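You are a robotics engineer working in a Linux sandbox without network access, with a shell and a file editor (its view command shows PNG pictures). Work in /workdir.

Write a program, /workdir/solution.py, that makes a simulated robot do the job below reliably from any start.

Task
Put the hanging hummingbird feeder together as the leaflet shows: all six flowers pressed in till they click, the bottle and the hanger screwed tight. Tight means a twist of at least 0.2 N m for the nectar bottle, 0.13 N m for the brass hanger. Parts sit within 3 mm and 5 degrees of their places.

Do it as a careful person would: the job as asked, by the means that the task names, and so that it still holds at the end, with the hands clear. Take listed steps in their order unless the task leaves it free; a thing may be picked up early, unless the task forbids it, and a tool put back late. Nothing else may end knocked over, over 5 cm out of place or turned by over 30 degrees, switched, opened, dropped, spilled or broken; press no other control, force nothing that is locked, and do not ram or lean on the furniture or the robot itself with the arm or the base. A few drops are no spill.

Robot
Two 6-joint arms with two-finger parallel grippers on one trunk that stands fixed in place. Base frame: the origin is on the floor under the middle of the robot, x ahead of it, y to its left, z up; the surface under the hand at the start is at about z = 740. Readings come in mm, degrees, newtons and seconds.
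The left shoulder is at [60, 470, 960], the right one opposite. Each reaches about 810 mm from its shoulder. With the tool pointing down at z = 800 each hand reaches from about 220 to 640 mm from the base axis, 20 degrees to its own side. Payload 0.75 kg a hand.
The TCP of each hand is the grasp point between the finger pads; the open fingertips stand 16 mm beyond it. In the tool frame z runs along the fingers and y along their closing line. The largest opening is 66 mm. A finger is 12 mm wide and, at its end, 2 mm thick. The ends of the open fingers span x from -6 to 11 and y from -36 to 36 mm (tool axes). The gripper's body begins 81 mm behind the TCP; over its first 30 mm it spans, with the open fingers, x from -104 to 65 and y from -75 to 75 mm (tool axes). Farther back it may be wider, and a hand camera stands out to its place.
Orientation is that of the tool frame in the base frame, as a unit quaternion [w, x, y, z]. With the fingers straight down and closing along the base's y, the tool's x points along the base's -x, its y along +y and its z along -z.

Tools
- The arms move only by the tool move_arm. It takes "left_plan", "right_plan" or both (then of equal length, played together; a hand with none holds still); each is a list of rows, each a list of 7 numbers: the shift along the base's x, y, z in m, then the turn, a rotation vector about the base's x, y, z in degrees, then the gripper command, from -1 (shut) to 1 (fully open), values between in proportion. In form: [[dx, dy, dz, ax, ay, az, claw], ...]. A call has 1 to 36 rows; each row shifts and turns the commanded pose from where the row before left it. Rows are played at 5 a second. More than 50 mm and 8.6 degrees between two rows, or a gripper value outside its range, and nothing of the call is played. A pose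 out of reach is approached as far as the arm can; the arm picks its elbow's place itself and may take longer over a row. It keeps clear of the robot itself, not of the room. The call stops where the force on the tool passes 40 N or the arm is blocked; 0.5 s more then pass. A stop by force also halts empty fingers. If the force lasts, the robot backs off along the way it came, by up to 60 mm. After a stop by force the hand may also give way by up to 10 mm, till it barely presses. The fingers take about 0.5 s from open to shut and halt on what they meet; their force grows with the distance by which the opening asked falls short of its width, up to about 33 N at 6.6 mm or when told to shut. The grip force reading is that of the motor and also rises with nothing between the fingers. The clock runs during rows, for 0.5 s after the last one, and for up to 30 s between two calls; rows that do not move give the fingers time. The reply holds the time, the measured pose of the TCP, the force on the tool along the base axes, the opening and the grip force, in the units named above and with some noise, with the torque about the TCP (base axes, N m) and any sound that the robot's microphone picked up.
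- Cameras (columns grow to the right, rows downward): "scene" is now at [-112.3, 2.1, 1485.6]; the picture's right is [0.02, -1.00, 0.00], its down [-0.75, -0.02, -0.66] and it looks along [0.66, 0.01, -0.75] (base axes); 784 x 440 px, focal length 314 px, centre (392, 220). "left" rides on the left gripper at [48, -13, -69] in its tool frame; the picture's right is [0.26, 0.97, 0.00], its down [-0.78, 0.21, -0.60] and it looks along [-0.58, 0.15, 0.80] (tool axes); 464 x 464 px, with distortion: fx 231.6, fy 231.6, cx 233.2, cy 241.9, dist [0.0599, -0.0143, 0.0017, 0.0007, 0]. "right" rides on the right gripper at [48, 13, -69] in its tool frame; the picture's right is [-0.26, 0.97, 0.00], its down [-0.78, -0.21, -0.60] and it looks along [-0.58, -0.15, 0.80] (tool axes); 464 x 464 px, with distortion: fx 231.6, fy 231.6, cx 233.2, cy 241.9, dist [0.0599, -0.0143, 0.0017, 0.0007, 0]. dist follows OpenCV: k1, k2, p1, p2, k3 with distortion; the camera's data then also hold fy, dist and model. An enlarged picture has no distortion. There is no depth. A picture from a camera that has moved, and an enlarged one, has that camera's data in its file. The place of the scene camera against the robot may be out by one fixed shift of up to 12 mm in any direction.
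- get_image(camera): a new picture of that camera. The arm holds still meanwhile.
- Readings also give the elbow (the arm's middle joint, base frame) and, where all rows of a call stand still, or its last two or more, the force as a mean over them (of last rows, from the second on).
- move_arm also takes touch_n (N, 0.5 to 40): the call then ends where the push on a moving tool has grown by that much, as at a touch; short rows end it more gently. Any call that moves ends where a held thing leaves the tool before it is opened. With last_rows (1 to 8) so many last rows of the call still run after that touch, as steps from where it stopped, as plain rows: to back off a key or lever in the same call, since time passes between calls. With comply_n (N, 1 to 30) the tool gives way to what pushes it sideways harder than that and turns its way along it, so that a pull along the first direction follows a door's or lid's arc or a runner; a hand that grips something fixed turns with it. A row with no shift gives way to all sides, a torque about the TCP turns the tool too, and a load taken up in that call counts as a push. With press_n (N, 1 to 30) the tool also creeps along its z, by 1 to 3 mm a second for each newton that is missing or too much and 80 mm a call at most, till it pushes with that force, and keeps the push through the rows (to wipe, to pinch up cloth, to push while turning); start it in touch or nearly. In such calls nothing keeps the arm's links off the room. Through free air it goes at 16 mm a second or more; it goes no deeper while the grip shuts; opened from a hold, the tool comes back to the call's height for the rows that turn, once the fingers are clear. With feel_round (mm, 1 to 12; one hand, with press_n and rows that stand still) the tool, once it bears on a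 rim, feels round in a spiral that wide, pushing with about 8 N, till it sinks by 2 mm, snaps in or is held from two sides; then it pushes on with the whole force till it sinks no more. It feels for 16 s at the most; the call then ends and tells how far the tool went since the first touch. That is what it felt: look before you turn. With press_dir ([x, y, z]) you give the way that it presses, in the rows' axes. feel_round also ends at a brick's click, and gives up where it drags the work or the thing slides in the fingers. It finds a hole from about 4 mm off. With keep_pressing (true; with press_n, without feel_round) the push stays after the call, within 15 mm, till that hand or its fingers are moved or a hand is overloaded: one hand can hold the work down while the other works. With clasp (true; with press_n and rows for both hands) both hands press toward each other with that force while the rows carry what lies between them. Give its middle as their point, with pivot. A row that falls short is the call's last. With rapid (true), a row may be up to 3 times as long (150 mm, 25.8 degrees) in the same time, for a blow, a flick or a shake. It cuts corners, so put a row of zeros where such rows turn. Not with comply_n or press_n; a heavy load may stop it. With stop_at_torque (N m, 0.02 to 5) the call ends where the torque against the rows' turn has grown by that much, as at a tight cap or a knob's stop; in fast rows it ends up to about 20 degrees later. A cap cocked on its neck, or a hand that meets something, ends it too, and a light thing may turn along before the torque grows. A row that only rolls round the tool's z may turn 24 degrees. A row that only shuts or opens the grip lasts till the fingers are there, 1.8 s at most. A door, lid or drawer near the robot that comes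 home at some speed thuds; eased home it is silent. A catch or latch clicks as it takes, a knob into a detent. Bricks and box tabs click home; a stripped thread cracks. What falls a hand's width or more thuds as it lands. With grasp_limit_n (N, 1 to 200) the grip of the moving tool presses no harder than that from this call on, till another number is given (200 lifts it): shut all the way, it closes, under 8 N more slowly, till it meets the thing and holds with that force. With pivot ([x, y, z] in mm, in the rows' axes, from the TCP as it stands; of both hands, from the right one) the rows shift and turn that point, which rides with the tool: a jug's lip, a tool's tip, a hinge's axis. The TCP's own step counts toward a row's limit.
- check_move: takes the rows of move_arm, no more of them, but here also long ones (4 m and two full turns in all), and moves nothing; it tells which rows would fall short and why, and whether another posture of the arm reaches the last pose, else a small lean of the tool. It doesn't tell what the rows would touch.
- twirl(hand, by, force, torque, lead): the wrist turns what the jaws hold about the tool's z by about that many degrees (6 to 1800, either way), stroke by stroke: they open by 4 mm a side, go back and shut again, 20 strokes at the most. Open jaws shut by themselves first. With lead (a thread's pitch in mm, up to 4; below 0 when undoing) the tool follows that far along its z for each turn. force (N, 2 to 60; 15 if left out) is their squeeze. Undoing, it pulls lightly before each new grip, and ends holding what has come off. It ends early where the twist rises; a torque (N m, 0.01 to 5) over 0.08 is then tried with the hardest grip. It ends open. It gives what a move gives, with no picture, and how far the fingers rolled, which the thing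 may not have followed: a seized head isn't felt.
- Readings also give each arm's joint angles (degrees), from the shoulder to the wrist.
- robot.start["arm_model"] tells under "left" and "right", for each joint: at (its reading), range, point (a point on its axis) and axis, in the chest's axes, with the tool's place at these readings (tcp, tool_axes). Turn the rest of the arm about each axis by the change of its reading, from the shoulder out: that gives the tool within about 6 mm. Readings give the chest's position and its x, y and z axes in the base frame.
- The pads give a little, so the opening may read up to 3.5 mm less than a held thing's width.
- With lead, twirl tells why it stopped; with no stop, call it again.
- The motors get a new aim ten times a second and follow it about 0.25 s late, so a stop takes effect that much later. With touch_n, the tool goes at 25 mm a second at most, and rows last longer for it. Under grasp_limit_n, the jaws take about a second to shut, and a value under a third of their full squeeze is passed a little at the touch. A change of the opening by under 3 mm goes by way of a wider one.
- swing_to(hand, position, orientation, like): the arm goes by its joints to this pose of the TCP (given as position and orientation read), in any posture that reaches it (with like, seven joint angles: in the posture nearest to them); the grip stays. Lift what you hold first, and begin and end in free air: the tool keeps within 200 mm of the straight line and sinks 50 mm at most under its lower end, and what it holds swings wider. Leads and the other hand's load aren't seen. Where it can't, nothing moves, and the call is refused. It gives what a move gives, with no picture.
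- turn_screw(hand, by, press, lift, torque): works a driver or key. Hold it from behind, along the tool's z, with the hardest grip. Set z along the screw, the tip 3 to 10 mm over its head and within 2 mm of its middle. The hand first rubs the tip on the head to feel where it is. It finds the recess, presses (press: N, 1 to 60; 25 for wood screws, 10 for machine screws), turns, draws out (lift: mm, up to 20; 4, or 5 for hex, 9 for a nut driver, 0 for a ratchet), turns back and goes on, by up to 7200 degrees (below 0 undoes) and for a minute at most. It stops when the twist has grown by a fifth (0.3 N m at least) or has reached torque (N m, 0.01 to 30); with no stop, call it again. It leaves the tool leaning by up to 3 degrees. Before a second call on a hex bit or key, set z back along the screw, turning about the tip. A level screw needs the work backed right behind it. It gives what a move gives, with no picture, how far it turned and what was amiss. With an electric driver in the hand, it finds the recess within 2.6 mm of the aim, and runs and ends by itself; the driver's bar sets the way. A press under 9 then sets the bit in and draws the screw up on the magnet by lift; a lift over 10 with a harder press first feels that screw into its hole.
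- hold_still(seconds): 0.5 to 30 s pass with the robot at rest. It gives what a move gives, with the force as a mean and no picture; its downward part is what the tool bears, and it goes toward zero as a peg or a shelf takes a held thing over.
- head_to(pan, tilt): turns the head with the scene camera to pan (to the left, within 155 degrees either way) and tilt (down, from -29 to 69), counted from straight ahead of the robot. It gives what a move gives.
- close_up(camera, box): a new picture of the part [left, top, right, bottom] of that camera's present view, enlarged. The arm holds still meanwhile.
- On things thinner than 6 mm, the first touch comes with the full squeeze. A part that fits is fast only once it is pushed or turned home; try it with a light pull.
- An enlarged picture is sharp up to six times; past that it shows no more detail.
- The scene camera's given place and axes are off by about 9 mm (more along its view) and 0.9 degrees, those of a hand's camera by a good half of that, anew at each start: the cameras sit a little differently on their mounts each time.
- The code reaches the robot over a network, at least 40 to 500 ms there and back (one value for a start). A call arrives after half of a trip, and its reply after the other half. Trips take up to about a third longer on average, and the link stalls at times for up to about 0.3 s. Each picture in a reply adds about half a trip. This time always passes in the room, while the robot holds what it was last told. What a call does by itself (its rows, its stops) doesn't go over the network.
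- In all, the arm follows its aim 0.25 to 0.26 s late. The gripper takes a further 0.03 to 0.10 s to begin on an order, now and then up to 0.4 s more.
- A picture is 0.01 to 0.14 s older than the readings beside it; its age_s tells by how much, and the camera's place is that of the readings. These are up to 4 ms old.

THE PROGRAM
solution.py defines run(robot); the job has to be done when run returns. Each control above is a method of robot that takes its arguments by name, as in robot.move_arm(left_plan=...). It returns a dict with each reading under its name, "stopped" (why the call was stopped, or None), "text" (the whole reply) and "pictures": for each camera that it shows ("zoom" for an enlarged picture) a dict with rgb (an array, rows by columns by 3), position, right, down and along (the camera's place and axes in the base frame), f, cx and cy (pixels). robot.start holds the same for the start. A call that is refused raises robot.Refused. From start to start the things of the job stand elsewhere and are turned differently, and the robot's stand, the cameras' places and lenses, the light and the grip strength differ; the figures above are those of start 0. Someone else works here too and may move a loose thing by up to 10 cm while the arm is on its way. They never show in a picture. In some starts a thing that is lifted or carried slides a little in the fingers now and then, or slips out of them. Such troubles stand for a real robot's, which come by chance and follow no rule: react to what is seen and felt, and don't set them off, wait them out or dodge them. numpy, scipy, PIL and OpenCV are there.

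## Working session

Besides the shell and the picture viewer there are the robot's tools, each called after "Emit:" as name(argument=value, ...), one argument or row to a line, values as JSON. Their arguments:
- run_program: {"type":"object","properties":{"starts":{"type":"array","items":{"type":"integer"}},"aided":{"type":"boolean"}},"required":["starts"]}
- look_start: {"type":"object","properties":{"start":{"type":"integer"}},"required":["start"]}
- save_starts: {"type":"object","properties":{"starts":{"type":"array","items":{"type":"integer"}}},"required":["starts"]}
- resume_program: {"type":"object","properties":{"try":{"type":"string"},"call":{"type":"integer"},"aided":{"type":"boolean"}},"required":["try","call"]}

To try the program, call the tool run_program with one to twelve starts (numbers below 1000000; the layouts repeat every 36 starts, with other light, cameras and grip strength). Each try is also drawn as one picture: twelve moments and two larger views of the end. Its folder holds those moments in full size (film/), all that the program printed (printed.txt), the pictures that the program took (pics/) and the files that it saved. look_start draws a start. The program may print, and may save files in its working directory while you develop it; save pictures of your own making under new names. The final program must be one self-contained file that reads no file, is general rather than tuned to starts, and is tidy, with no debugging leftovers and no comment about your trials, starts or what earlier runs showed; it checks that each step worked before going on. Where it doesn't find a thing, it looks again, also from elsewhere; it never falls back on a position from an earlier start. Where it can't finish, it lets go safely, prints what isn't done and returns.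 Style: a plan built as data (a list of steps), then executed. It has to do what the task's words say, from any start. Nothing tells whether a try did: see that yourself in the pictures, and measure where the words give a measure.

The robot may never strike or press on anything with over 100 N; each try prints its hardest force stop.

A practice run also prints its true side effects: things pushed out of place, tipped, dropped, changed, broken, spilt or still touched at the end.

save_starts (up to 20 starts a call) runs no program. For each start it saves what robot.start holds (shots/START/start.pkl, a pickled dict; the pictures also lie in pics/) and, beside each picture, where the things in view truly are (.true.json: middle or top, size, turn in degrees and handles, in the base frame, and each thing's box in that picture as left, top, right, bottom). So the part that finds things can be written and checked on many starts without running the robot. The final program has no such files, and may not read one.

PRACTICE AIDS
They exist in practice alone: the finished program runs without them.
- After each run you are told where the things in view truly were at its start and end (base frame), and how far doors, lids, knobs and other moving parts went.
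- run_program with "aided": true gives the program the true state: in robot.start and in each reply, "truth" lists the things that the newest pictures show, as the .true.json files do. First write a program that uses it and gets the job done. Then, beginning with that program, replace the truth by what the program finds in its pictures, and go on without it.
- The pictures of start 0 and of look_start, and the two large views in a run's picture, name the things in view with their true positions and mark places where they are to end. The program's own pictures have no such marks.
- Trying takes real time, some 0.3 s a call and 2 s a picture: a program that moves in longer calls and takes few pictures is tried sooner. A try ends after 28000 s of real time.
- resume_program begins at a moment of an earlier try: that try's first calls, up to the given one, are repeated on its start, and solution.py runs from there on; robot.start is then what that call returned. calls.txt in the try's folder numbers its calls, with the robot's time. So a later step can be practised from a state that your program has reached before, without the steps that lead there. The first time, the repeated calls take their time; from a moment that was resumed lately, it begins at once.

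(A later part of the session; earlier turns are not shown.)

```bash
cd /workdir; cat src/i_skills.py src/f_arm.py
```

```text
# -------------------------------------------------------------------- skills

class Worker:
    """Looking, picking and putting down, each with its check."""

    STANDOFF = 75.0

    def __init__(self, robot):
        self.robot, self.world = robot, World(robot)
        self.planner, self.arms = Planner(self.world), list(self.world.arms.values())
        self.grasp = None

    def named(self, name, fitted):
        return [part for part in self.world.parts if part.name == name and part.fitted == fitted]

    def held(self, arm):
        return next((part for part in self.world.parts if part.carrier is arm), None)

    # moving

    def check(self, arm, stopped):
        if stopped:
            raise Trouble(f"the {arm.hand} arm was stopped: {stopped}")

    def travel(self, arm, goal):
        self.check(arm, arm.follow(self.planner.route(arm, goal), settle=1))

    def slide(self, arm, offset, step=12.0):
        self.check(arm, arm.follow(arm.line(arm.tool(), shifted(arm.tool(), offset), step), settle=1))

    def approach(self, arm, goal, point=FINGERTIP, **options):
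        self.check(arm, arm.reach(goal, point, **options))

    def park(self, arm):
        goal = pose((270, np.sign(arm.kinematics.shoulder[1]) * 540, 1090), pointing_down(0))
        if norm(arm.tool()[:3, 3] - goal[:3, 3]) > 60:
            self.travel(arm, goal)

    def make_way(self, arm):
        for other in self.arms:
            if other is not arm:
                self.park(other)

    # looking

    def look(self, arm, *needed):
        """Correct the belief by the hand's camera; the needed parts must show in it."""
        view = self.world.hand_view(arm)
        if arm.opening > 30 and not self.held(arm):
            self.world.find_fingers(arm, view)
        seen = self.world.observe(view)
        for part in needed:
            if not (seen[part] or self.world.seek(view, part, (2, 5))):
                raise Trouble(f"the {part.name} is not where it was", part)
        return seen

    def survey(self):
        """Look over the whole table with both arms out of the way."""
        for arm in self.arms:
            self.park(arm)
        self.robot.head_to(pan=0, tilt=52)
        view, first = self.world.scene_view(), not self.world.parts
        self.world.find_boards(view)
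        self.world.review(view)
        self.world.detect(view)
        if first:
            for arm in self.arms:
                self.calibrate(arm)
            self.world.find_boards(view)
        self.world.find_room(view)

    def calibrate(self, arm):
        """Look at the large parts from a few postures, which shows how far the readings are off."""
        shoulder = arm.kinematics.shoulder * (1, 1, 0)
        offsets = [part.middle() * (1, 1, 0) - shoulder for part in self.world.parts if part.shape.extent > 50]
        offsets = sorted(offsets, key=norm)[:2]
        self.make_way(arm)
        for offset, roll, height in zip(offsets[::-1] * 2, (45, 0, -45), (1060, 1020, 1000)):
            spot = shoulder + unit(offset) * np.clip(norm(offset) - 30, 280, 500) + UP * height
            self.travel(arm, pose(spot, pointing_down(heading(offset) + roll)))
            self.look(arm)

    def search(self, name):
        """The loose parts of a kind; if none is known, look again, and then from elsewhere."""
        if not self.named(name, False):
            self.survey()
        for arm, bearing, roll in itertools.product(self.arms, (-50, -20, 15), (0, 100)):
            if self.named(name, False):
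                break
            bearing *= np.sign(arm.kinematics.shoulder[1])
            self.make_way(arm)
            spot = arm.kinematics.shoulder + about_z(bearing) @ (500, 0, 50)
            self.travel(arm, pose(spot, pointing_down(bearing + roll * np.sign(bearing))))
            view = self.world.hand_view(arm)
            self.world.observe(view)
            self.world.detect(view)
        if not self.named(name, False):
            raise Trouble(f"no loose {name} is to be seen")
        return self.named(name, False)

    # picking and putting down

    def pick(self, part, grasp, standoff=STANDOFF):
        arm, self.grasp = grasp.arm, grasp

        def tool(back):
            return part.frame() @ grasp.frame @ pose(-UP * back)

        self.make_way(arm)
        arm.claw = WIDE_OPEN
        if standoff:
            self.travel(arm, tool(standoff))
            part.loosen(variance((1.5, 1.5, 0.2), (0.2, 0.2, 2)))
            self.look(arm, part)
        self.approach(arm, tool(part.kind.bite + 22), tolerance=2.5)
        self.look(arm, part)
        arm.grip(grasp.opening)
        self.approach(arm, tool(part.kind.bite + 8), tolerance=1.5)
        self.approach(arm, shifted(tool(0), UP * grasp.sunk), tolerance=1.3)
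        if grasp.sunk:
            for opening in (part.kind.width + 6, part.kind.width + 2):
                arm.grip(opening)
                arm.press(2, 4)
        arm.grip(0)
        if not -6 < arm.opening - part.kind.width < 4:
            raise Trouble(f"the fingers missed the {part.name}", part)
        local = inv(arm.tool()) @ part.frame()
        pinch = apply(local, about_z(grasp.spin) @ (0, grasp.side * part.kind.grip[0], part.kind.grip[1]))
        doubt = swivel(variance((1.5, 0.7, 1.5), (2.5, 4, 6)), apply(local, part.shape.middle) - pinch)
        part.put(arm.tool() @ shifted(local, (0, -pinch[1], 0)), doubt, arm)

    def lift(self, part):
        self.slide(part.carrier, 40 * UP)
        self.look(part.carrier, part)

    def bring(self, part, target, height, **options):
        """Hold a part at a height over its target pose."""
        goal = shifted(target, UP * height) @ inv(part.local())
        self.approach(part.carrier, goal, part.local()[:3, 3], **options)

    def release(self, part, carrier=None):
        """Let go and draw the fingers back."""
        arm = part.carrier
        part.put(part.frame(), variance(1.5, (2, 2, 4)), carrier)
        arm.grip(part.kind.width + 10)
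        self.slide(arm, -arm.tool()[:3, 2] * (part.kind.bite + 30), 10)

    def set_down(self, part, frame):
        arm = part.carrier
        self.travel(arm, shifted(frame, UP * 30) @ inv(part.local()))
        part.loosen(variance(1.0, 2.0))
        self.look(arm, part)
        frame = self.world.lowered(part.shape, frame)
        self.bring(part, frame, 8, tolerance=4)
        self.slide(arm, -UP * (part.frame()[2, 3] - frame[2, 3] + 2), 3)
        self.release(part)
        rest = self.world.lowered(part.shape, pose(part.frame()[:3, 3], swing(part.frame()[:3, 2], UP) @ part.frame()[:3, :3]))
        part.put(rest, self.world.rest_doubt(part.shape, rest, 3.0))
        self.look(arm, part)

    def carry_out(self, move):
        self.pick(move.part, move.grasp)
        self.lift(move.part)
        if move.stop is not None:
            self.set_down(move.part, move.stop)

    def fetch(self, name, goal):
        """Take a part so that it can go to its goal; set it down on the way, or move another, if need be."""
        for _ in range(6):
            parts = self.search(name)
            parts.sort(key=lambda part: norm(part.middle() - self.planner.fitter.kinematics.shoulder))
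            moves = itertools.chain((self.planner.move_toward(part, goal) for part in parts),
                                    (self.planner.unblock(part, goal) for part in parts))
            move = next((move for move in moves if move.part), None)
            if move is None:
                break
            self.carry_out(move)
            if move.stop is None:
                return move.part
        raise Trouble(f"the {name} is out of reach")

    def let_go(self):
        """Set down what is held, open both hands and take them clear."""
        for arm in self.arms:
            part = self.held(arm)
            if part and arm.opening > part.kind.width - 8:
                self.put_away(part)
            elif part:
                self.world.parts.remove(part)
            if arm.tool()[2, 3] < 1000:
                arm.grip(max(arm.claw, arm.opening + 12))
                arm.follow(arm.line(arm.tool(), arm.tool() @ pose(-45 * UP), 10), settle=1)
            arm.grip(WIDE_OPEN)

    def put_away(self, part):
        """Find a held part a place on the table, as gently as can still be done."""
        arm = part.carrier
        try:
            self.slide(arm, 25 * UP)
            with contextlib.suppress(Trouble):
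                self.look(arm, part)
            move = self.planner.relay(part, [self.grasp._replace(frame=inv(part.local()))])
            if move.part:
                self.set_down(part, move.stop)
        except Trouble as trouble:
            print(f"while setting the {part.name} down:", trouble.args[0])
        if part.carrier is arm:
            arm.press(2, 36)
            self.world.parts.remove(part)


# ---------------------------------------------------------------------- arms

class Arm:
    """One arm: its readings, its true pose by the belief, and moves that allow for its friction."""

    FLEX = variance(0.9, 0.25)
    PLAY = np.array([0.13, 1.1, 0.4, 0.2, 0.25, 0.2])
    LEAST_MOVE = np.array([0.0, 0.5, 0.9, 0.7, 0.0, 0.7])

    def __init__(self, robot, hand, belief):
        self.robot, self.hand, self.belief = robot, hand, belief
        self.kinematics = Kinematics(robot.start["arm_model"][hand], np.array(robot.start["chest position"]))
        belief.fade((hand, "joints"), 0.0, variance((1.5, 2.0, 2.0), (2.0, 2.0, 3.0)))
        belief.fade((hand, "flex"), 0.0, self.FLEX)
        belief.fade((hand, "mount"), 0.0, variance(3.5, 0.4))
        self.lead, self.claw, self.q = np.zeros(6), WIDE_OPEN, None
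        self.read(robot.start)
        self.mount = inv(self.kinematics.tool(self.q)) @ View(robot.start["pictures"][hand], hand).reported

    def read(self, reply):
        w, *xyz = reply[self.hand + "_orientation"]
        q = self.kinematics.joints(pose(reply[self.hand + "_position"], Rotation.from_quat([*xyz, w]).as_matrix()))
        if self.q is not None:
            keep = np.exp(-norm(q - self.q) / 60)
            self.belief.fade((self.hand, "flex"), keep, (1 - keep ** 2) * self.FLEX)
        self.q, self.reply = q, reply
        self.opening, self.force = reply[self.hand + "_opening"], np.array(reply[self.hand + "_force"])

    def tool(self, q=None):
        """Where the tool truly is at these readings."""
        q = self.q if q is None else q
        return nudged(self.kinematics.tool(q + self.belief[self.hand, "joints"]), self.belief[self.hand, "flex"])

    def frame(self):
        return self.tool()

    def blocks(self):
        return [(self.hand, "joints"), (self.hand, "flex")]

    def joints(self, tool):
        """The readings at which the tool truly has this pose."""
        flex = nudged(np.eye(4), self.belief[self.hand, "flex"])
        return self.kinematics.joints(tool @ inv(flex)) - self.belief[self.hand, "joints"]

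    def slack(self, tool):
        offsets = self.belief[self.hand, "joints"]
        q = self.kinematics.joints(tool)
        return min(self.kinematics.slack(q), self.kinematics.slack(q - offsets))

    def camera(self):
        """The hand camera in the tool frame."""
        return nudged(self.mount, self.belief[self.hand, "mount"])

    def line(self, start, end, step=20.0):
        """Joint readings along a straight line of the tool."""
        gap = difference(start, end)
        count = int(max(norm(gap[:3]) / step, norm(gap[3:]) / 5)) + 1
        path = [self.joints(blend(start, end, (k + 1) / count)) for k in range(count)]
        return list(np.clip(path, *self.kinematics.LIMITS.T))

    def arc(self, start, end, step=35.0):
        """Joint readings along an eased straight line of the joints."""
        gap = difference(self.tool(start), self.tool(end))
        count = int(1.5 * max(norm(gap[:3]) / step, abs(end - start).max() / 9, norm(gap[3:]) / 7.5)) + 1
        return [start + (end - start) * (0.5 - 0.5 * np.cos(np.pi * (k + 1) / count)) for k in range(count)]

    def send(self, rows, **options):
        plan = [[*(row[:3] / 1000), *row[3:], 2 * self.claw / WIDE_OPEN - 1] for row in rows]
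        self.read(self.robot.move_arm(**{self.hand + "_plan": np.array(plan).tolist()}, **options))
        return self.reply["stopped"]

    def follow(self, path, settle=0, **options):
        """Go through these joint readings; the command leads each joint by its play. Tells of a stop."""
        aims, last, lead = [self.q + self.lead], self.q, self.lead
        for q in path:
            moving = abs(q - last) > 0.02
            lead = np.where(moving, np.sign(q - last) * self.PLAY, lead)
            last = np.where(moving, q, last)
            aims.append(q + lead)
        rows = []
        for a, b in itertools.pairwise(self.kinematics.tool(aim) for aim in aims):
            row = np.r_[b[:3, 3] - a[:3, 3], turn_vector(b[:3, :3] @ a[:3, :3].T)]
            count = int(max(norm(row[:3]) / 49, norm(row[3:]) / 8.5)) + 1
            rows += [row / count] * count
        rows += [np.zeros(6)] * settle
        for first in range(0, len(rows), 36):
            if self.send(rows[first:first + 36], **options):
                self.lead = np.zeros(6)
                return self.reply["stopped"]
        self.lead = lead
        return None

    def step_to(self, goal, point):
        """Readings that bring a point of the tool to its goal without tiny moves of joints that stick."""
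        def miss(q):
            tool = self.tool(q)
            return np.r_[(apply(tool, point) - apply(goal, point)) * (1, 1, 0.5),
                         0.2 * turn_vector(tool[:3, :3] @ goal[:3, :3].T)]

        q, free = np.clip(self.joints(goal), *self.kinematics.LIMITS.T), np.ones(6, bool)
        slopes = np.stack([miss(q + 0.01 * e) - miss(q) for e in np.eye(6)], 1) / 0.01
        for joint in (5, 3, 2, 1):
            if abs(q - self.q)[joint] < self.LEAST_MOVE[joint]:
                q[joint], free[joint] = self.q[joint], False
                q[free] -= np.linalg.lstsq(slopes[:, free], miss(q), rcond=None)[0]
        return q

    def reach(self, goal, point=FINGERTIP, tolerance=0.8, step=15.0, tries=4):
        """Go straight to a true pose and correct what the readings show to be missing."""
        for _ in range(tries):
            q = self.step_to(goal, point)
            if self.follow(self.line(self.tool(), self.tool(q), step), settle=2):
                break
            miss = apply(goal, point) - apply(self.tool(), point)
            if norm(miss[:2]) < tolerance and abs(miss[2]) < 4.5:
                break
        return self.reply["stopped"]

    def pushing(self, force):
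        """The options that make a call push straight down."""
        lower = self.kinematics.tool(self.joints(shifted(self.tool(), -10 * UP)))
        return {"press_n": force, "press_dir": unit(lower[:3, 3] - self.kinematics.tool(self.q)[:3, 3]).tolist()}

    def press(self, force, rows, **options):
        """Creep straight down till the tool pushes with this force."""
        self.lead = np.zeros(6)
        return self.send(np.zeros((rows, 6)), **self.pushing(force), **options)

    def twist(self, centre, angle, step, force, torque):
        """Turn clockwise about an upright axis while pushing down, till the twist reaches a torque."""
        start = shifted(self.tool(), -centre)
        path = [self.joints(pose(centre, about_z(-turned)) @ start) for turned in np.arange(step, angle, step)]
        stopped = self.follow(path, stop_at_torque=torque, **self.pushing(force))
        self.lead = np.zeros(6)
        return stopped

    def torque(self):
        """The twist that the tool bears against a clockwise turn."""
        return self.reply[self.hand + "_ft_torque"][2]

    def grip(self, opening, **options):
        self.claw = float(np.clip(opening, 0, WIDE_OPEN))
        self.send(np.zeros((2, 6)), **options)
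```

```bash
cd /workdir; cat src/g_world.py src/e_belief.py
```

```text
# ----------------------------------------------------------------- the table

class Slab(NamedTuple):
    """A raised flat on the table: the pose of its top, its half sizes and its corner radius."""
    top: np.ndarray
    half: tuple
    rounding: float = 0.0

    def aside(self, points):
        beyond = abs(apply(inv(self.top), points)[..., :2]) - self.half
        return norm(np.maximum(beyond, 0), axis=-1) + np.minimum(beyond.max(-1), 0) - self.rounding

    def distance(self, points):
        gaps = np.stack([self.aside(points), points[..., 2] - self.top[2, 3]], -1)
        return norm(np.maximum(gaps, 0), axis=-1) + np.minimum(gaps.max(-1), 0)


BOARD = ((0, 0, 9), (130, 120))
BLOCKS = [((-58, -75, 21), (64, 41)), ((77, 62, 25), (31, 31))]
BARS = [((52, 0, 19), (7, 100)), ((-52, 0, 19), (7, 100))]
BLOCK_HOLES = np.array([(x, y, 21) for x in (-104, -58, -12) for y in (-97, -53)] + [(77, 62, 25)], float)
ROBOT_DECK = Slab(pose((0, 0, 835)), (195, 700))
CELL = 3.0
MAP = grid(*(np.arange(low, high, CELL) for low, high in WORKSPACE.T + [(0, 70), (0, 0)]), [TABLE])[:, :, 0]


class World:
    """What the cameras have shown of the table and the parts on it."""

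    ZOOM = 4

    def __init__(self, robot):
        self.robot, self.belief = robot, Belief()
        self.arms = {hand: Arm(robot, hand, self.belief) for hand in HANDS}
        self.parts, self.boards, self.slabs, self.holes, self.refuted, self.gains = [], [], [], [], [], {}
        self.room, self.leeway = np.zeros(MAP.shape[:2]), np.full(MAP.shape[:2], 200.0)
        self.belief.fade("scene", 0.0, variance(8.0, 0.7))

    # cameras

    def eye(self, view):
        """The true pose of the camera that has just taken this picture."""
        if view.camera == "scene":
            return nudged(view.reported, self.belief["scene"])
        arm = self.arms[view.camera]
        return arm.tool(view.q) @ arm.camera()

    def eye_blocks(self, view):
        return ["scene"] if view.camera == "scene" else [(view.camera, "mount"), *self.arms[view.camera].blocks()]

    def develop(self, picture, camera):
        """A view with its white balance taken from the wood, and the fingers masked."""
        view = View(picture, camera, self.gains.get(camera, 1.0))
        arm = self.arms.get(camera)
        if arm:
            arm.q = view.q = arm.kinematics.joints(view.reported @ inv(arm.mount))
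            view.block_fingers(inv(arm.camera()), arm.opening)
        if camera not in self.gains:
            rgb, shown = self.overhead(view, 0)
            rgb = rgb[shown & (rgb.max(2) > 70)]
            warmth = rgb[:, 0] / (rgb[:, 2] + 1)
            wood = rgb[(warmth > np.percentile(warmth, 45)) & (warmth < np.percentile(warmth, 80))]
            self.gains[camera] = WOOD / np.median(wood, axis=0)
            view.rgb *= np.float32(self.gains[camera])
        return view

    def hand_view(self, arm):
        return self.develop(self.robot.get_image(camera=arm.hand)["pictures"][arm.hand], arm.hand)

    def scene_view(self):
        """The whole table, pieced together from enlarged pictures."""
        whole = View(self.robot.get_image(camera="scene")["pictures"]["scene"], "scene")
        corners = np.r_[grid(*WORKSPACE.T, [TABLE]).reshape(-1, 3), [[700, 0, TABLE + 170]]]
        pixels = whole.project(apply(inv(self.eye(whole)), corners))
        tile = whole.size // self.ZOOM
        counts = np.minimum(np.ceil(np.ptp(pixels, axis=0) / tile), self.ZOOM).astype(int)
        first = np.clip((pixels.min(0) + pixels.max(0) - counts * tile) // 2, 0, whole.size - counts * tile)
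        tiles = [[self.robot.close_up(camera="scene", box=[*map(float, corner), *map(float, corner + tile)])
                  ["pictures"]["zoom"] for corner in column]
                 for column in first + grid(*map(range, counts)) * tile]
        rgb = np.hstack([np.vstack([piece["rgb"] for piece in column]) for column in tiles])
        return self.develop(dict(tiles[0][0], rgb=rgb), "scene")

    def overhead(self, view, height):
        """The picture as seen from straight above, true at a height over the table."""
        points = apply(inv(self.eye(view)), MAP + UP * height)
        pixels = view.project(points)
        return view.sample(pixels), view.shows(pixels) & (points[..., 2] > 50)

    def find_fingers(self, arm, view):
        fit = view.find_fingers(inv(arm.camera()), arm.opening)
        return fit.support > 0.6 and self.belief.learn_fit(
            [(arm.hand, "mount")], lambda: inv(arm.camera()), fit, np.zeros(3), variance(0.25, 0.2))

    # boards and free room

    def find_boards(self, view):
        rgb, shown = self.overhead(view, BOARD[0][2])
        coloured = np.max([likeness(rgb, colour) for colour in (RED, GREEN, YELLOW)], axis=0) > 0
        grey = np.clip((rgb[..., 2] / (rgb.max(2) + 1) - 0.74) / 0.08, -1, 1) * (shown & ~coloured)
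        grey = np.pad(np.where(rgb.max(2) < 60, 0, grey), 30).astype(np.float32)
        patch = grid(*[np.arange(-64, 65) * CELL] * 2, [0])[:, :, 0]
        yaws, scores = np.arange(-90, 90, 1.5), []
        for yaw in yaws:
            aside = Slab(pose(axes=about_z(yaw)), BOARD[1]).aside(patch)
            template = np.select([aside < -15, aside < 0, aside < 12], [0.3, 1, -1], 0)
            scores.append(cv2.matchTemplate(grey, (template / abs(template).sum()).astype(np.float32), cv2.TM_CCORR))
        scores, self.boards = np.array(scores), []
        middles = MAP[34:-34, 34:-34]
        while scores.max() > 0.4:
            k, i, j = np.unravel_index(scores.argmax(), scores.shape)
            scores[:, norm(middles - middles[i, j], axis=2) < 220] = 0
            fits = [self.align_board(view, pose(middles[i, j], about_z(yaws[k] + quarter))) for quarter in (0, 90)]
            frames = [self.eye(view) @ fit.frame @ pose(axes=about_z(half))
                      for fit in sorted(fits, key=lambda fit: -fit.seen) for half in (0, 180)]
            holes = [self.dark_holes(view, frame) for frame in frames]
            frame = frames[np.argmax(holes) if max(holes) > 2 else 0]
            self.boards.append((view.reported, inv(self.eye(view)) @ frame, BLOCKS if max(holes) > 2 else BARS))
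        self.lay_boards()

    def lay_boards(self):
        """Put the boards where the scene camera, as now calibrated, saw them."""
        self.slabs, self.holes = [], []
        for reported, seen, holders in self.boards:
            eye = nudged(reported, self.belief["scene"])
            ray = eye[:3, :3] @ seen[:3, 3]
            frame = pose(eye[:3, 3] + ray * (TABLE - eye[2, 3]) / ray[2], about_z(heading((eye @ seen)[:3, 0])))
            self.slabs += [Slab(frame @ pose(top), half) for top, half in [BOARD, *holders]]
            if holders == BLOCKS:
                self.holes += [Slab(frame @ pose((x, y, BOARD[0][2])), (0, 0), radius)
                               for (x, y, _), radius in zip(BLOCK_HOLES, [8] * 6 + [17])]

    def align_board(self, view, board):
        """Pull a board's pose onto the outline of its top."""
        corners = np.array([(1, 1, 1), (-1, 1, 1), (-1, -1, 1), (1, -1, 1), (1, 1, 1)]) * (*BOARD[1], BOARD[0][2])
        points = np.concatenate([np.linspace(a, b, 40)[2:-2] for a, b in itertools.pairwise(corners)])
        tangents = np.repeat(unit(np.diff(corners, axis=0)), 36, axis=0)
        guess = inv(self.eye(view)) @ board
        sides = np.tile([WHITE, NOTHING], (len(points), 1))
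        return view.align(lambda at: (points, view.normals(at, points, tangents), sides),
                          lambda change: nudged(guess, change), variance((5, 5, 0.01), (0.01, 0.01, 2)),
                          9 * view.scale(guess[:3, 3]), view.scale(guess[:3, 3]))

    def dark_holes(self, view, board):
        """How many round dark spots lie where a board with this pose has its small holes."""
        near = grid(*[np.arange(-12, 13, 1.5)] * 2, [0]).reshape(-1, 3)
        rim = np.array([about_z(angle)[:, 0] * 7.5 for angle in range(0, 360, 45)])
        light = [view.sample(view.project(apply(inv(self.eye(view)) @ board, BLOCK_HOLES[:6, None] + near + offset)))
                 .min(2) for offset in [np.zeros(3), *rim]]
        return int(((np.min(light[1:], axis=0) - 1.6 * light[0]).max(1) > 10).sum())

    def not_wood(self, view, height):
        rgb, shown = self.overhead(view, height)
        coloured = np.max([likeness(rgb, colour) for colour in (RED, GREEN, YELLOW, WHITE)], axis=0) > -0.4
        return coloured | (likeness(rgb, DARK) > 0) | ~shown

    def find_room(self, view):
        """How far each place is from the table's edge and from foreign things, and from the tall ones at the back."""
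        pixels = view.project(apply(inv(self.eye(view)), MAP))
        known = (view.cast(self.things(view), pixels)[2] >= 0).reshape(MAP.shape[:2])
        for slab in self.slabs:
            known |= slab.aside(MAP) < 10
        foreign = self.not_wood(view, 0) & ~ndimage.binary_dilation(known, iterations=4)
        foreign = ndimage.binary_opening(np.pad(foreign, 3, constant_values=True), iterations=2)
        self.room = CELL * ndimage.distance_transform_edt(~foreign)[3:-3, 3:-3]
        self.room = np.minimum(self.room, WORKSPACE[1, 0] - 60 - MAP[..., 0])
        tall = foreign[3:-3, 3:-3] & (MAP[..., 0] > 600)
        for height in (40, 80, 120, 160):
            tall &= ndimage.binary_dilation(self.not_wood(view, height), iterations=2)
        labels, _ = ndimage.label(ndimage.binary_opening(tall, iterations=2))
        tall = np.isin(labels, labels[-4]) & (labels > 0)
        tall[-1] = True
        self.leeway = CELL * ndimage.distance_transform_edt(~tall)

    def wall_distance(self, points):
        cells = np.clip((points[:, :2] - WORKSPACE[0]) // CELL, 0, np.array(MAP.shape[:2]) - 1).astype(int)
        return np.maximum(self.leeway[cells[:, 0], cells[:, 1]] - 10, points[:, 2] - TABLE - 280)

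    def floor(self, points, margin=0.0):
        """The height of what a thing would stand on at these places."""
        slabs = self.slabs + [Slab(part.frame() @ pose(UP * 5), (0, 0), part.shape.radius)
                              for part in self.parts if part.fitted and part.name == "cover"]
        heights = [np.where(slab.aside(points) < margin, slab.top[2, 3], TABLE) for slab in slabs]
        floor = np.max([np.full(points.shape[:-1], TABLE), *heights], axis=0)
        for hole in self.holes:
            floor[hole.aside(points) < -margin] = hole.top[2, 3]
        return floor

    def lowered(self, shape, frame, along=UP):
        """The frame slid along a direction till the part rests."""
        for _ in range(3):
            hull = apply(frame, shape.hull)
            frame = shifted(frame, along / along[2] * (self.floor(hull) - hull[:, 2]).max())
        return frame

    def rest_doubt(self, shape, frame, aside):
        """The doubt about a part that was lowered; it is larger where it may lean on an edge."""
        hull = apply(frame, shape.hull)
        feet = hull[hull[:, 2] < hull[:, 2].min() + 2]
        if np.ptp([self.floor(feet, -5), self.floor(feet, 5)]) > 1:
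            return variance((aside, aside, 5), (5, 5, 30))
        if 10 < tilt_of(frame) < 170:
            return variance((aside, aside, 1), (6, 6, 30))
        return variance((aside, aside, 0.4), (0.4, 0.4, 30))

    # parts

    def things(self, view, but=None):
        eye = inv(self.eye(view))
        return [(part.shape, eye @ part.frame()) for part in self.parts if part is not but]

    def take_in(self, view, part, fit):
        middle = apply(fit.frame, part.shape.middle)
        error = 0.2 + 0.3 / view.scale(middle)
        ray = middle @ fit.frame[:3, :3] * error / part.shape.extent
        blur = variance(0.5 * error, np.degrees(error / part.shape.extent) * np.array([1, 1, 2]))
        blur[:3, :3] += np.outer(ray, ray)
        return self.belief.learn_fit(self.eye_blocks(view) + part.blocks(),
                                     lambda: inv(self.eye(view)) @ part.frame(), fit, part.shape.middle, blur)

    def best_fit(self, view, kind, guess, doubt, reach, others):
        """The best of the fits from as many turns about the axis as the doubt calls for."""
        turns = [0.0]
        if kind.period and doubt[5, 5] > 10 ** 2:
            turns = np.arange(0, kind.period, kind.period / 4) - kind.period / 2
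        return max((view.refine(kind.shape, guess @ pose(axes=about_z(angle)), doubt, reach, others)
                    for angle in turns), key=lambda fit: fit.support * fit.seen ** 0.3)

    def sight(self, view, part):
        """Correct the belief by the part's outline. True if seen, False if missed, None if out of view."""
        def predict():
            return inv(self.eye(view)) @ part.frame()

        guess, shape, others = predict(), part.shape, self.things(view, part)
        middle = apply(guess, shape.middle)
        if middle[2] < 25 or shape.extent * view.scale(middle) < 8 or len(view.outline(shape, guess, others)[0]) < 14:
            return None
        doubt = self.belief.doubt(self.eye_blocks(view) + part.blocks(),
                                  lambda: difference(guess, predict(), shape.middle))
        reach = 1.5 + 2.5 * np.sqrt(np.trace(doubt[:3, :3]))
        if part.kind.count > 1 and reach > 30:
            return None
        if reach > 5:
            guess, _ = view.match(shape, guess, reach, others)
        reach = min(reach, 2 + shape.extent / 12)
        fit = self.best_fit(view, part.kind, guess, 2 * doubt + variance(0.5, 0.5), reach, others)
        return fit.support > 0.55 and fit.seen > 10 and self.take_in(view, part, fit)

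    def observe(self, view):
        """Sight all parts, the large ones first."""
        seen = {part: self.sight(view, part) for part in sorted(self.parts, key=lambda part: -part.shape.extent)}
        self.lay_boards()
        return seen

    def seek(self, view, part, spreads):
        """Sight a part that was missed, allowing for more and more movement."""
        for spread in spreads:
            if isinstance(part.carrier, Arm):
                part.loosen(variance(spread, 2.5 * spread))
            else:
                part.root().loosen(variance((spread, spread, 0.2), (0.2, 0.2, spread)))
                part.loosen(variance(0.3, (0.5, 0.5, 3 * spread)))
            if self.sight(view, part):
                return True
        return False

    def review(self, view):
        """Find the feeder again, and forget the loose parts that are not where they were."""
        fitted = [part for part in self.parts if part.fitted]
        if fitted:
            mark = max(fitted, key=lambda part: (part.name == "cover", part.shape.extent))
            self.seek(view, mark, (3, 45))
        seen = self.observe(view)
        self.parts[:] = [part for part in self.parts if part.fitted or seen[part] or self.seek(view, part, (3,))]

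    def candidates(self, view, name, tilt, seed, reach, but=None):
        """(quality, name, pose at rest, fit) for a kind of part that lies at one tilt near a pixel."""
        kind, eye, others = KINDS[name], self.eye(view), self.things(view, but)
        ray, shape = eye[:3, :3] @ view.rays(seed)[0], kind.shape
        mark = UP * [profile[:, 1].mean() for colour, profile, _ in shape.bodies if colour == kind.colour][-1]
        matches = []
        for yaw in range(0, 360, 24) if tilt % 180 else np.arange(0, kind.period or 1, 30):
            axes = about_z(yaw) @ turn((tilt, 0, 0))
            frame = self.lowered(shape, pose(eye[:3, 3] + 100 * ray - axes @ mark, axes), ray)
            matches.append(view.match(shape, inv(eye) @ frame, reach, others))
        for frame, score in sorted(matches, key=lambda match: -match[1])[:2 if tilt % 180 else 1]:
            if score > 0.3:
                frame = self.lowered(shape, eye @ frame, eye[:3, :3] @ apply(frame, shape.middle))
                own = np.kron(np.eye(2), frame[:3, :3])
                doubt = own.T @ (self.rest_doubt(shape, frame, 6.0) + variance(1.0, 0.7)) @ own
                fit = self.best_fit(view, kind, inv(eye) @ frame, doubt, 2 + shape.extent / 10, others)
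                refuted = sum(kind is other and abs(tilt_of(place) - tilt) < 20 and norm((place - frame)[:3, 3]) < 15
                              for other, place in self.refuted)
                yield view.quality(shape, fit, others) * 0.87 ** bool(tilt) * 0.7 ** refuted, name, frame, fit

    def explain(self, view, names, seed, reach):
        """Candidates for a patch: standing parts first, and lying ones unless it is plain already."""
        found = []
        for rank in range(4):
            for name in names:
                for tilt in KINDS[name].rests[rank:rank + 1]:
                    found += self.candidates(view, name, tilt, seed, reach)
            if max((quality for quality, *_ in found), default=0) > 0.68:
                break
        return found

    def missing(self):
        return [name for name, kind in KINDS.items() if sum(part.name == name for part in self.parts) < kind.count]

    def patches(self, view, colour, within):
        """Middle (pixel), radius and area (mm) of each unexplained patch of a colour over the table."""
        eye = self.eye(view)
        mask = (likeness(cv2.blur(view.rgb, (3, 3)), colour) > 0.1) & (view.blocked == 0)
        explained = np.zeros_like(mask)
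        if len(rows):
            explained[rows, columns] = view.cast(self.things(view), np.c_[columns, rows])[0] == colour
        mask &= ~ndimage.binary_dilation(explained, iterations=4)
        _, _, boxes, middles = cv2.connectedComponentsWithStats(mask.astype(np.uint8))
        for (_, _, *size, area), seed in zip(boxes[1:], middles[1:]):
            ray = eye[:3, :3] @ view.rays(seed)[0]
            if ray[2] < -0.15:
                places = [eye[:3, 3] + ray * (TABLE + height - eye[2, 3]) / ray[2] for height in (15, 120)]
                scale = view.scale(apply(inv(eye), places[0]))
                if any(within(place) for place in places[:2 if colour == RED else 1]) and area > 25:
                    yield seed, max(size) / 2 / scale, area / scale ** 2

    def detect(self, view, within=lambda place: ((place[:2] > WORKSPACE[0]) & (place[:2] < WORKSPACE[1])).all()):
        """Add the missing parts that this picture shows."""
        for colour in (RED, GREEN, YELLOW):
            added = True
            while added and (names := [name for name in self.missing() if KINDS[name].colour == colour]):
                found, added = [], False
                for seed, radius, area in self.patches(view, colour, within):
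                    likely = [name for name in names
                              if area > 6 * KINDS[name].shape.radius and radius < 4 * KINDS[name].shape.extent]
                    found += self.explain(view, likely, seed, radius + 4)
                for quality, name, frame, fit in sorted(found, key=lambda candidate: -candidate[0]):
                    if quality > 0.33 and name in self.missing():
                        added |= self.adopt(view, name, frame, fit)

    def adopt(self, view, name, rest, fit):
        """Make a part of a fit, unless it lies in one that is known."""
        shape, frame = KINDS[name].shape, self.eye(view) @ fit.frame
        spot = view.project(apply(fit.frame, shape.middle))
        for other in self.parts:
            apart = norm(view.project(apply(inv(self.eye(view)), other.middle())) - spot)
            if other.kind.colour == KINDS[name].colour and apart < 10 * view.scale(fit.frame[:3, 3]):
                return False
            if np.mean(other.shape.distance(apply(inv(other.frame()) @ frame, shape.hull)) < -2) > 0.1:
                return False
        if tilt_of(rest) % 180 < 1 or tilt_of(rest) > 179:
            frame = pose(frame[:3, 3], swing(frame[:3, 2], rest[:3, 2]) @ frame[:3, :3])
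        frame = self.lowered(shape, frame, apply(frame, shape.middle) - self.eye(view)[:3, 3])
        part = Part(name, self.belief, frame, self.rest_doubt(shape, frame, 40.0))
        if not self.take_in(view, part, fit):
            return False
        self.parts.append(part)
        return True


# ---------------------------------------------------------------- estimation

def variance(shift, turning):
    """Covariance of three shifts and three turns; each is one deviation or three."""
    return np.diag(np.r_[np.broadcast_to(shift, 3), np.broadcast_to(turning, 3)] ** 2.0)


def swivel(doubt, lever):
    """A covariance about one point, carried over to a point that lies this far from it."""
    carry = np.eye(6)
    carry[:3, 3:] = np.radians(np.cross(np.eye(3), lever).T)
    return carry @ doubt @ carry.T


class Belief:
    """A Kalman filter over named blocks of six errors: of cameras, joints and parts."""

    def __init__(self):
        self.rows, self.mean, self.covariance = {}, np.zeros(0), np.zeros((0, 0))

    def __getitem__(self, name):
        return self.mean[self.rows[name]]

    def fade(self, name, keep, fresh):
        """Keep a share of what is known of a block and add fresh doubt."""
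        if name not in self.rows:
            self.rows[name] = np.arange(6) + len(self.mean)
            self.mean, self.covariance = np.pad(self.mean, (0, 6)), np.pad(self.covariance, (0, 6))
        rows = self.rows[name]
        self.mean[rows] *= keep
        self.covariance[rows] *= keep
        self.covariance[:, rows] *= keep
        self.covariance[np.ix_(rows, rows)] += fresh

    def slopes(self, names, function):
        value, slopes = function(), np.zeros((6, len(self.mean)))
        for row in np.concatenate([self.rows[name] for name in dict.fromkeys(names)]):
            self.mean[row] += 1e-3
            slopes[:, row] = (function() - value) / 1e-3
            self.mean[row] -= 1e-3
        return value, slopes

    def doubt(self, names, function):
        _, slopes = self.slopes(names, function)
        return slopes @ self.covariance @ slopes.T

    def learn(self, names, miss, noise, gate=40.0):
        """Take in that miss() should be zero, unless that is too much of a surprise."""
        before = self.mean.copy()
        for _ in range(2):
            value, slopes = self.slopes(names, miss)
            value = value + slopes @ (before - self.mean)
            weight = inv(slopes @ self.covariance @ slopes.T + noise)
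            gain = self.covariance @ slopes.T @ weight
            self.mean = before - gain @ value
        if value @ weight @ value > gate:
            self.mean = before
            return False
        rest = np.eye(len(before)) - gain @ slopes
        self.covariance = rest @ self.covariance @ rest.T + gain @ noise @ gain.T
        return True

    def learn_fit(self, names, predict, fit, about, blur):
        """Take in a fit of what predict() places in the camera's frame; blur is the model's error."""
        noise = inv(fit.information + 1e-4 * np.eye(6))
        return self.learn(names, lambda: difference(fit.frame, predict(), about) - noise @ fit.pull, noise + blur)


class Part:
    """A part at rest on the table, or riding on a carrier: an arm or another part."""

    def __init__(self, name, belief, frame, doubt):
        self.name, self.kind, self.shape = name, KINDS[name], KINDS[name].shape
        self.belief, self.fitted = belief, False
        self.put(frame, doubt)

    def put(self, frame, doubt, carrier=None):
        """Start afresh from a pose; doubt is in the axes of the carrier, or else of the base."""
        self.carrier, self.anchored = carrier, inv(carrier.frame()) @ frame if carrier else frame
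        self.belief.fade(self, 0.0, doubt)

    def loosen(self, doubt):
        """Allow for its having moved."""
        self.belief.fade(self, 1.0, doubt)

    def blocks(self):
        return [self] + (self.carrier.blocks() if self.carrier else [])

    def root(self):
        """What it stands or moves with."""
        return self.carrier.root() if isinstance(self.carrier, Part) else self.carrier or self

    def local(self):
        """Its pose in the carrier's frame."""
        middle = pose(apply(self.anchored, self.shape.middle))
        return nudged(middle, self.belief[self]) @ inv(middle) @ self.anchored

    def frame(self):
        return self.carrier.frame() @ self.local() if self.carrier else self.local()

    def middle(self):
        return apply(self.frame(), self.shape.middle)
```

```bash
cd /workdir; cat exp/trace.py exp/full.py; cat src/c_parts.py; awk '{print}' runs/023_start10/trace.txt | grep -n 'screw_on' | head
```

```text
import pickle, time, sys, traceback, os, json
class Rec:
    def __init__(s,robot):
        s.robot=robot; s.start=robot.start; s.Refused=robot.Refused; s.log=[('start',{},dict(robot.start))]; s.truth=[]; s.base=0
    def __getattr__(s,n):
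        if n.startswith('__'): raise AttributeError(n)
        def f(**k):
            r=getattr(s.robot,n)(**k); s.log.append((n,k,{x:y for x,y in r.items() if x!='pictures'}))
            t=r.get('truth')
            if t: s.truth=t['things'] if isinstance(t,dict) else t
            return r
        return f
    def __getstate__(s): return {}
    def __setstate__(s,d): pass
OUT=open('trace.txt','w')
def say(*a): print(*a,file=OUT,flush=True)
def r1(a,n=1): return str(np.round(a,n).tolist()).replace(', ',',')
def truth_miss(R,p):
    T=[t for t in R.truth if p.name in t['name'].split()]
    if not T: return ''
    t=min(T,key=lambda t:norm(p.middle()-t['centre']))
    return f"{r1(p.middle()-t['centre'])} tilt {tilt_of(p.frame()):.1f}/{t['tilt']}"
SHOTS=[]
def overlay_(v,items):
    im=np.clip(v.rgb,0,255).astype(np.uint8)[:,:,::-1].copy()
    for sh,fr in items:
        if apply(fr,sh.middle)[2]<20: continue
        P,n,s=v.outline(sh,fr,[i for i in items if i[1] is not fr])
        for u in v.project(apply(fr,P)): cv2.circle(im,tuple(np.round(u*16).astype(int)),10,(255,0,0),-1,cv2.LINE_AA,4)
    return im
def ncall(R): return R.base+len(R.log)-1
def install(R):
    obs=World.observe
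    def observe(W,view,*a,**k):
        r=obs(W,view,*a,**k); n=ncall(R)
        say(f'  look#{n} {view.camera[0]}',' '.join((p.name[:3].upper() if x else p.name[:3])+('*' if isinstance(p.carrier,Arm) else '') for p,x in r.items() if x is not None))
        near=[p for p,x in r.items() if x is not None and (view.camera=='scene' or norm(p.middle()-W.arms[view.camera].tool()[:3,3])<p.shape.extent+75)]
        if R.truth and near: say('      ',' | '.join(f'{p.name[:3]} {truth_miss(R,p)}' for p in near[:4]))
        im=overlay_(view,W.things(view)); cv2.putText(im,str(n),(4,18),0,.6,(255,255,255),2); cv2.imwrite(f'look{n:04d}.jpg',im,[1,80])
        return r
    World.observe=observe
    read=Arm.read
    def rd(a,reply):
        read(a,reply)
        if len(R.log)>1:
            n,k,_=R.log[-1]; o={x:y for x,y in k.items() if not x.endswith('_plan') and x not in('press_dir','hand')}
            ex=extra(R)
            say(f"    #{ncall(R)} {n[:5]} {a.hand[0]} rows {len(k.get(a.hand+'_plan',[]))} {o or ''} tcp {r1(a.tool()[:3,3])} F {r1(a.force,0)} T {a.torque()} open {a.opening} {ex or ''}")
    Arm.read=rd
    for cls in Worker.__subclasses__()+[Worker]:
      for name,f in list(vars(cls).items()):
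        if callable(f) and not name.startswith('_') and name not in('named','look','approach','travel','bring','make_way','slide','park','held','check','base','goal','landmark','height','clicked','do','work','carry_out','lift','search','turned_along','clear_site','fetch'):
            def wrapf(f,name):
                def g(self,*a,**k):
                    say(f'{name}',*[x.name if isinstance(x,(Part,)) else f'{x.arm.hand} spin {x.spin:.0f} slant {x.slant:.0f} cost {x.cost:.0f}' if isinstance(x,Grasp) else x.hand if isinstance(x,Arm) else x.part if isinstance(x,Step) and len(a)==1 else '' for x in a],f'@{ncall(R)} cpu {time.process_time():.0f}')
                    try: return f(self,*a,**k)
                    except Trouble as e:
                        if not hasattr(e,'said'): say(f'= TROUBLE @{ncall(R)} in {name}:',e.args[0][:150]); e.said=1
                        raise
                return g
            if not isinstance(vars(cls)[name],(staticmethod,classmethod)): setattr(cls,name,wrapf(f,name))
class Pk(pickle.Pickler):
    def persistent_id(s,o):
        if isinstance(o,Rec): return 'robot'
        for n,k in KINDS.items():
            if o is k: return 'kind:'+n
            if o is k.shape: return 'shape:'+n
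        if isinstance(o,type) and o.__name__ in globals() and globals()[o.__name__] is o and o.__module__==Arm.__module__: return 'class:'+o.__name__
def checkpoint(R,obj,tag=''):
    with open(f'state{ncall(R)}.pkl','wb') as f: Pk(f).dump(obj)
    say('CHECKPOINT',ncall(R),tag)
def restore(R,path):
    class U(pickle.Unpickler):
        def persistent_load(s,i):
            if i=='robot': return R
            a,b=i.split(':'); return KINDS[b] if a=='kind' else KINDS[b].shape if a=='shape' else globals()[b]
    R.base=int(path.split('state')[-1][:-4]); return U(open(path,'rb')).load()
def finish(R): pickle.dump(dict(log=R.log),open('log.pkl','wb'))

def tr(R,*names):
    return ' | '.join(f"{t['name'].split()[-1][:3]} {r1(t['centre'],0)} y{t['yaw']:.0f} t{t['tilt']}" for t in R.truth if any(n in t['name'].split() for n in names))
def extra(R): return ' '.join(l for l in R.log[-1][2]['text'].split('\n') if not l.startswith(('left_','right_','left j','right j','chest','head','time','truth','stops so'))).replace('; the commanded pose is now the measured one','').replace('the left tool went since the first touch','went').replace(' (left hand)','')[:300]

def extra(R): return ' '.join(l for l in R.log[-1][2]['text'].split('\n') if not l.startswith(('left_','right_','left j','right j','chest','head','time','truth','stops so'))).replace('; the commanded pose is now the measured one','').replace('tool went since the first touch','went').replace(' (left hand)','').replace(' (right hand)','')[:170]
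RESUME=None
def true_rel(R,p):
    T=[t for t in R.truth if p.name in t['name'].split()]; B=[t for t in R.truth if 'basin' in t['name'] or 'cover' in t['name'] and p.name not in('cover','ring','basin')]
    if not T or not B: return '?'
    t=min(T,key=lambda t:norm(p.middle()-t['centre'])); d=np.array(t['centre'])-B[0]['centre']
    return f"r{norm(d[:2]):.0f}z{t['centre'][2]:.0f}t{t['tilt']}"
def run(robot):
    R=Rec(robot); install(R); first=0
    if RESUME:
        w,first=restore(R,RESUME)
        for a in w.arms: a.reply=robot.start
    else: w=Assembler(R)
    do=w.do; h=Assembler.height
    def height(s,p,st):
        v=h(s,p,st); say(f'   height {v:.1f} entry {st.entry} true {true_rel(R,p)}'); return v
    Assembler.height=height
    def step(st):
        k=next(i for i,x in enumerate(PLAN) if x is st); w.__dict__.pop('do'); checkpoint(R,(w,k),st.part); w.do=step
        n=ncall(R); ok=do(st); p=w.named(st.part,True)
        say(f"= {st.part} {'ok' if ok else 'FAILED'} {n}-{ncall(R)}",*[true_rel(R,q) for q in p]); return ok
    w.do=step
    try: say('= left',[s.part for s in w.work(PLAN[first:])],f'cpu {time.process_time():.0f}')
    except Exception: say('= CRASH',traceback.format_exc()[-900:].replace('\n','\n= '))


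class Kind(NamedTuple):
    """What is known of a sort of part before it is seen."""
    shape: Shape
    colour: int          # by which it is looked for
    period: float        # turn after which it looks the same; 0 for any
    rests: tuple         # tilts of its axis at which it can lie
    grip: tuple          # where the fingers pinch it: (radius, height)
    width: float         # across that place
    bite: float          # how far the fingertips reach past that place
    sag: float = 0.0     # how much lower it is pinched from the side
    rights: float = 0.0  # the lean from which it falls back on its foot
    count: int = 1
    screwed: bool = False


PORTS = around(6, 43.7, 5.0)
EYELET = [(10.9 + 2.2 * np.cos(a), 2.2 * np.sin(a)) for a in np.linspace(0, 2 * np.pi, 9)]
PETAL = [(0, 10.4), (6.4, 10.4), (6.5, 16.7), (5.5, 18), (0, 18)]
SPOKES = [spoke @ pose(axes=turn((-90, 0, 0))) for spoke in around(6, 0.0, 4.3)]
KINDS = {
    "ring": Kind(
        Shape((RED, tube(83, 91.9, 0, 8.9)), (RED, tube(63, 66.9, 0, 8.9)),
              *[(RED, rod(2.5, 67, 83), spoke) for spoke in SPOKES]),
        RED, 60, (0,), (87.5, 4.5), 9, 3.5),
    "cover": Kind(
        Shape((RED, [(17.4, 0), (63, 0), (63, 5), (22.8, 5), (22.8, 18.4), (17.4, 18.4), (17.4, 0)]),
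              *[(DARK, [(0, 0.05), (4.2, 0.05)], port) for port in PORTS]),
        RED, 60, (0,), (0, 12.5), 45.6, 4.5),
    "basin": Kind(
        Shape((WHITE, [(0, 0), (67, 0), (67, 11.8), (62.3, 11.8), (60.1, 31.8), (56.5, 31.8),
                       (56.5, 10), (0, 10)]),
              (RED, tube(12.5, 16.4, 10, 48))),
        RED, 0, (0,), (0, 39), 32.8, 8),
    "bottle": Kind(
        Shape((WHITE, rod(11.9, 0, 12.7)), (RED, rod(21.2, 12.7, 15.8)),
              (WHITE, [(0, 15.8), (20.2, 15.8), (25.8, 25), (29, 34), (29, 111.8), (0, 111.8)]),
              (RED, rod(3.7, 125.9, 152)), (YELLOW, rod(3.7, 152, 162)),
              (RED, [(0, 111.8), (29, 111.8), (29, 122.9), (26.5, 125.9), (0, 125.9)])),
        RED, 0, (0, 90), (0, 110), 58, 10, sag=22, screwed=True),
    "moat": Kind(
        Shape((GREEN, [(4.5, 0), (26, 0), (26, 22.2), (24, 22.2), (24, 3.2), (8, 3.2), (8, 26),
                       (4.5, 26), (4.5, 0)])),
        GREEN, 0, (0, 90, 180), (0, 13), 52, 7, rights=24),
    "flower": Kind(
        Shape((YELLOW, [(0, 0), (2.7, 0), (3.6, 1.5), (3.6, 10.4), (0, 10.4)]),
              *[(YELLOW, PETAL, petal) for petal in around(5, 5.2)], (DARK, [(0, 13.6), (2, 13.6)])),
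        YELLOW, 72, (0, 47, 90, 180), (0, 14.5), 22.4, 2.8, count=6),
    "hanger": Kind(
        Shape((YELLOW, [(0, 0), (13, 0), (13, 14.7), (12, 16.7), (0, 16.7)]),
              (YELLOW, EYELET, pose((0, 0, 28.4), turn((90, 0, 0))))),
        YELLOW, 180, (0, 111), (0, 9), 26, 5, rights=24, screwed=True),
}

TABLE = 740.0
WORKSPACE = np.array([[205.0, -430.0], [790.0, 790.0]])
FINGER_EDGE = np.array([[-16.5, 3.9, -24], [-2.2, 0, 16], [7.6, 0, 16], [7.6, 2.3, 16], [13.8, 14.9, -14]])
FINGERTIP = np.array([2.0, 0.0, 16.0])
WIDE_OPEN = 66.0
457:screw_on bottle @309 cpu 123
689:= TROUBLE @464 in screw_on: the bottle does not come tight
711:screw_on bottle @483 cpu 173
727:screw_on bottle @498 cpu 181
756:= TROUBLE @531 in screw_on: no loose bottle is to be seen
765:screw_on bottle @542 cpu 209
809:screw_on bottle @575 cpu 225
```

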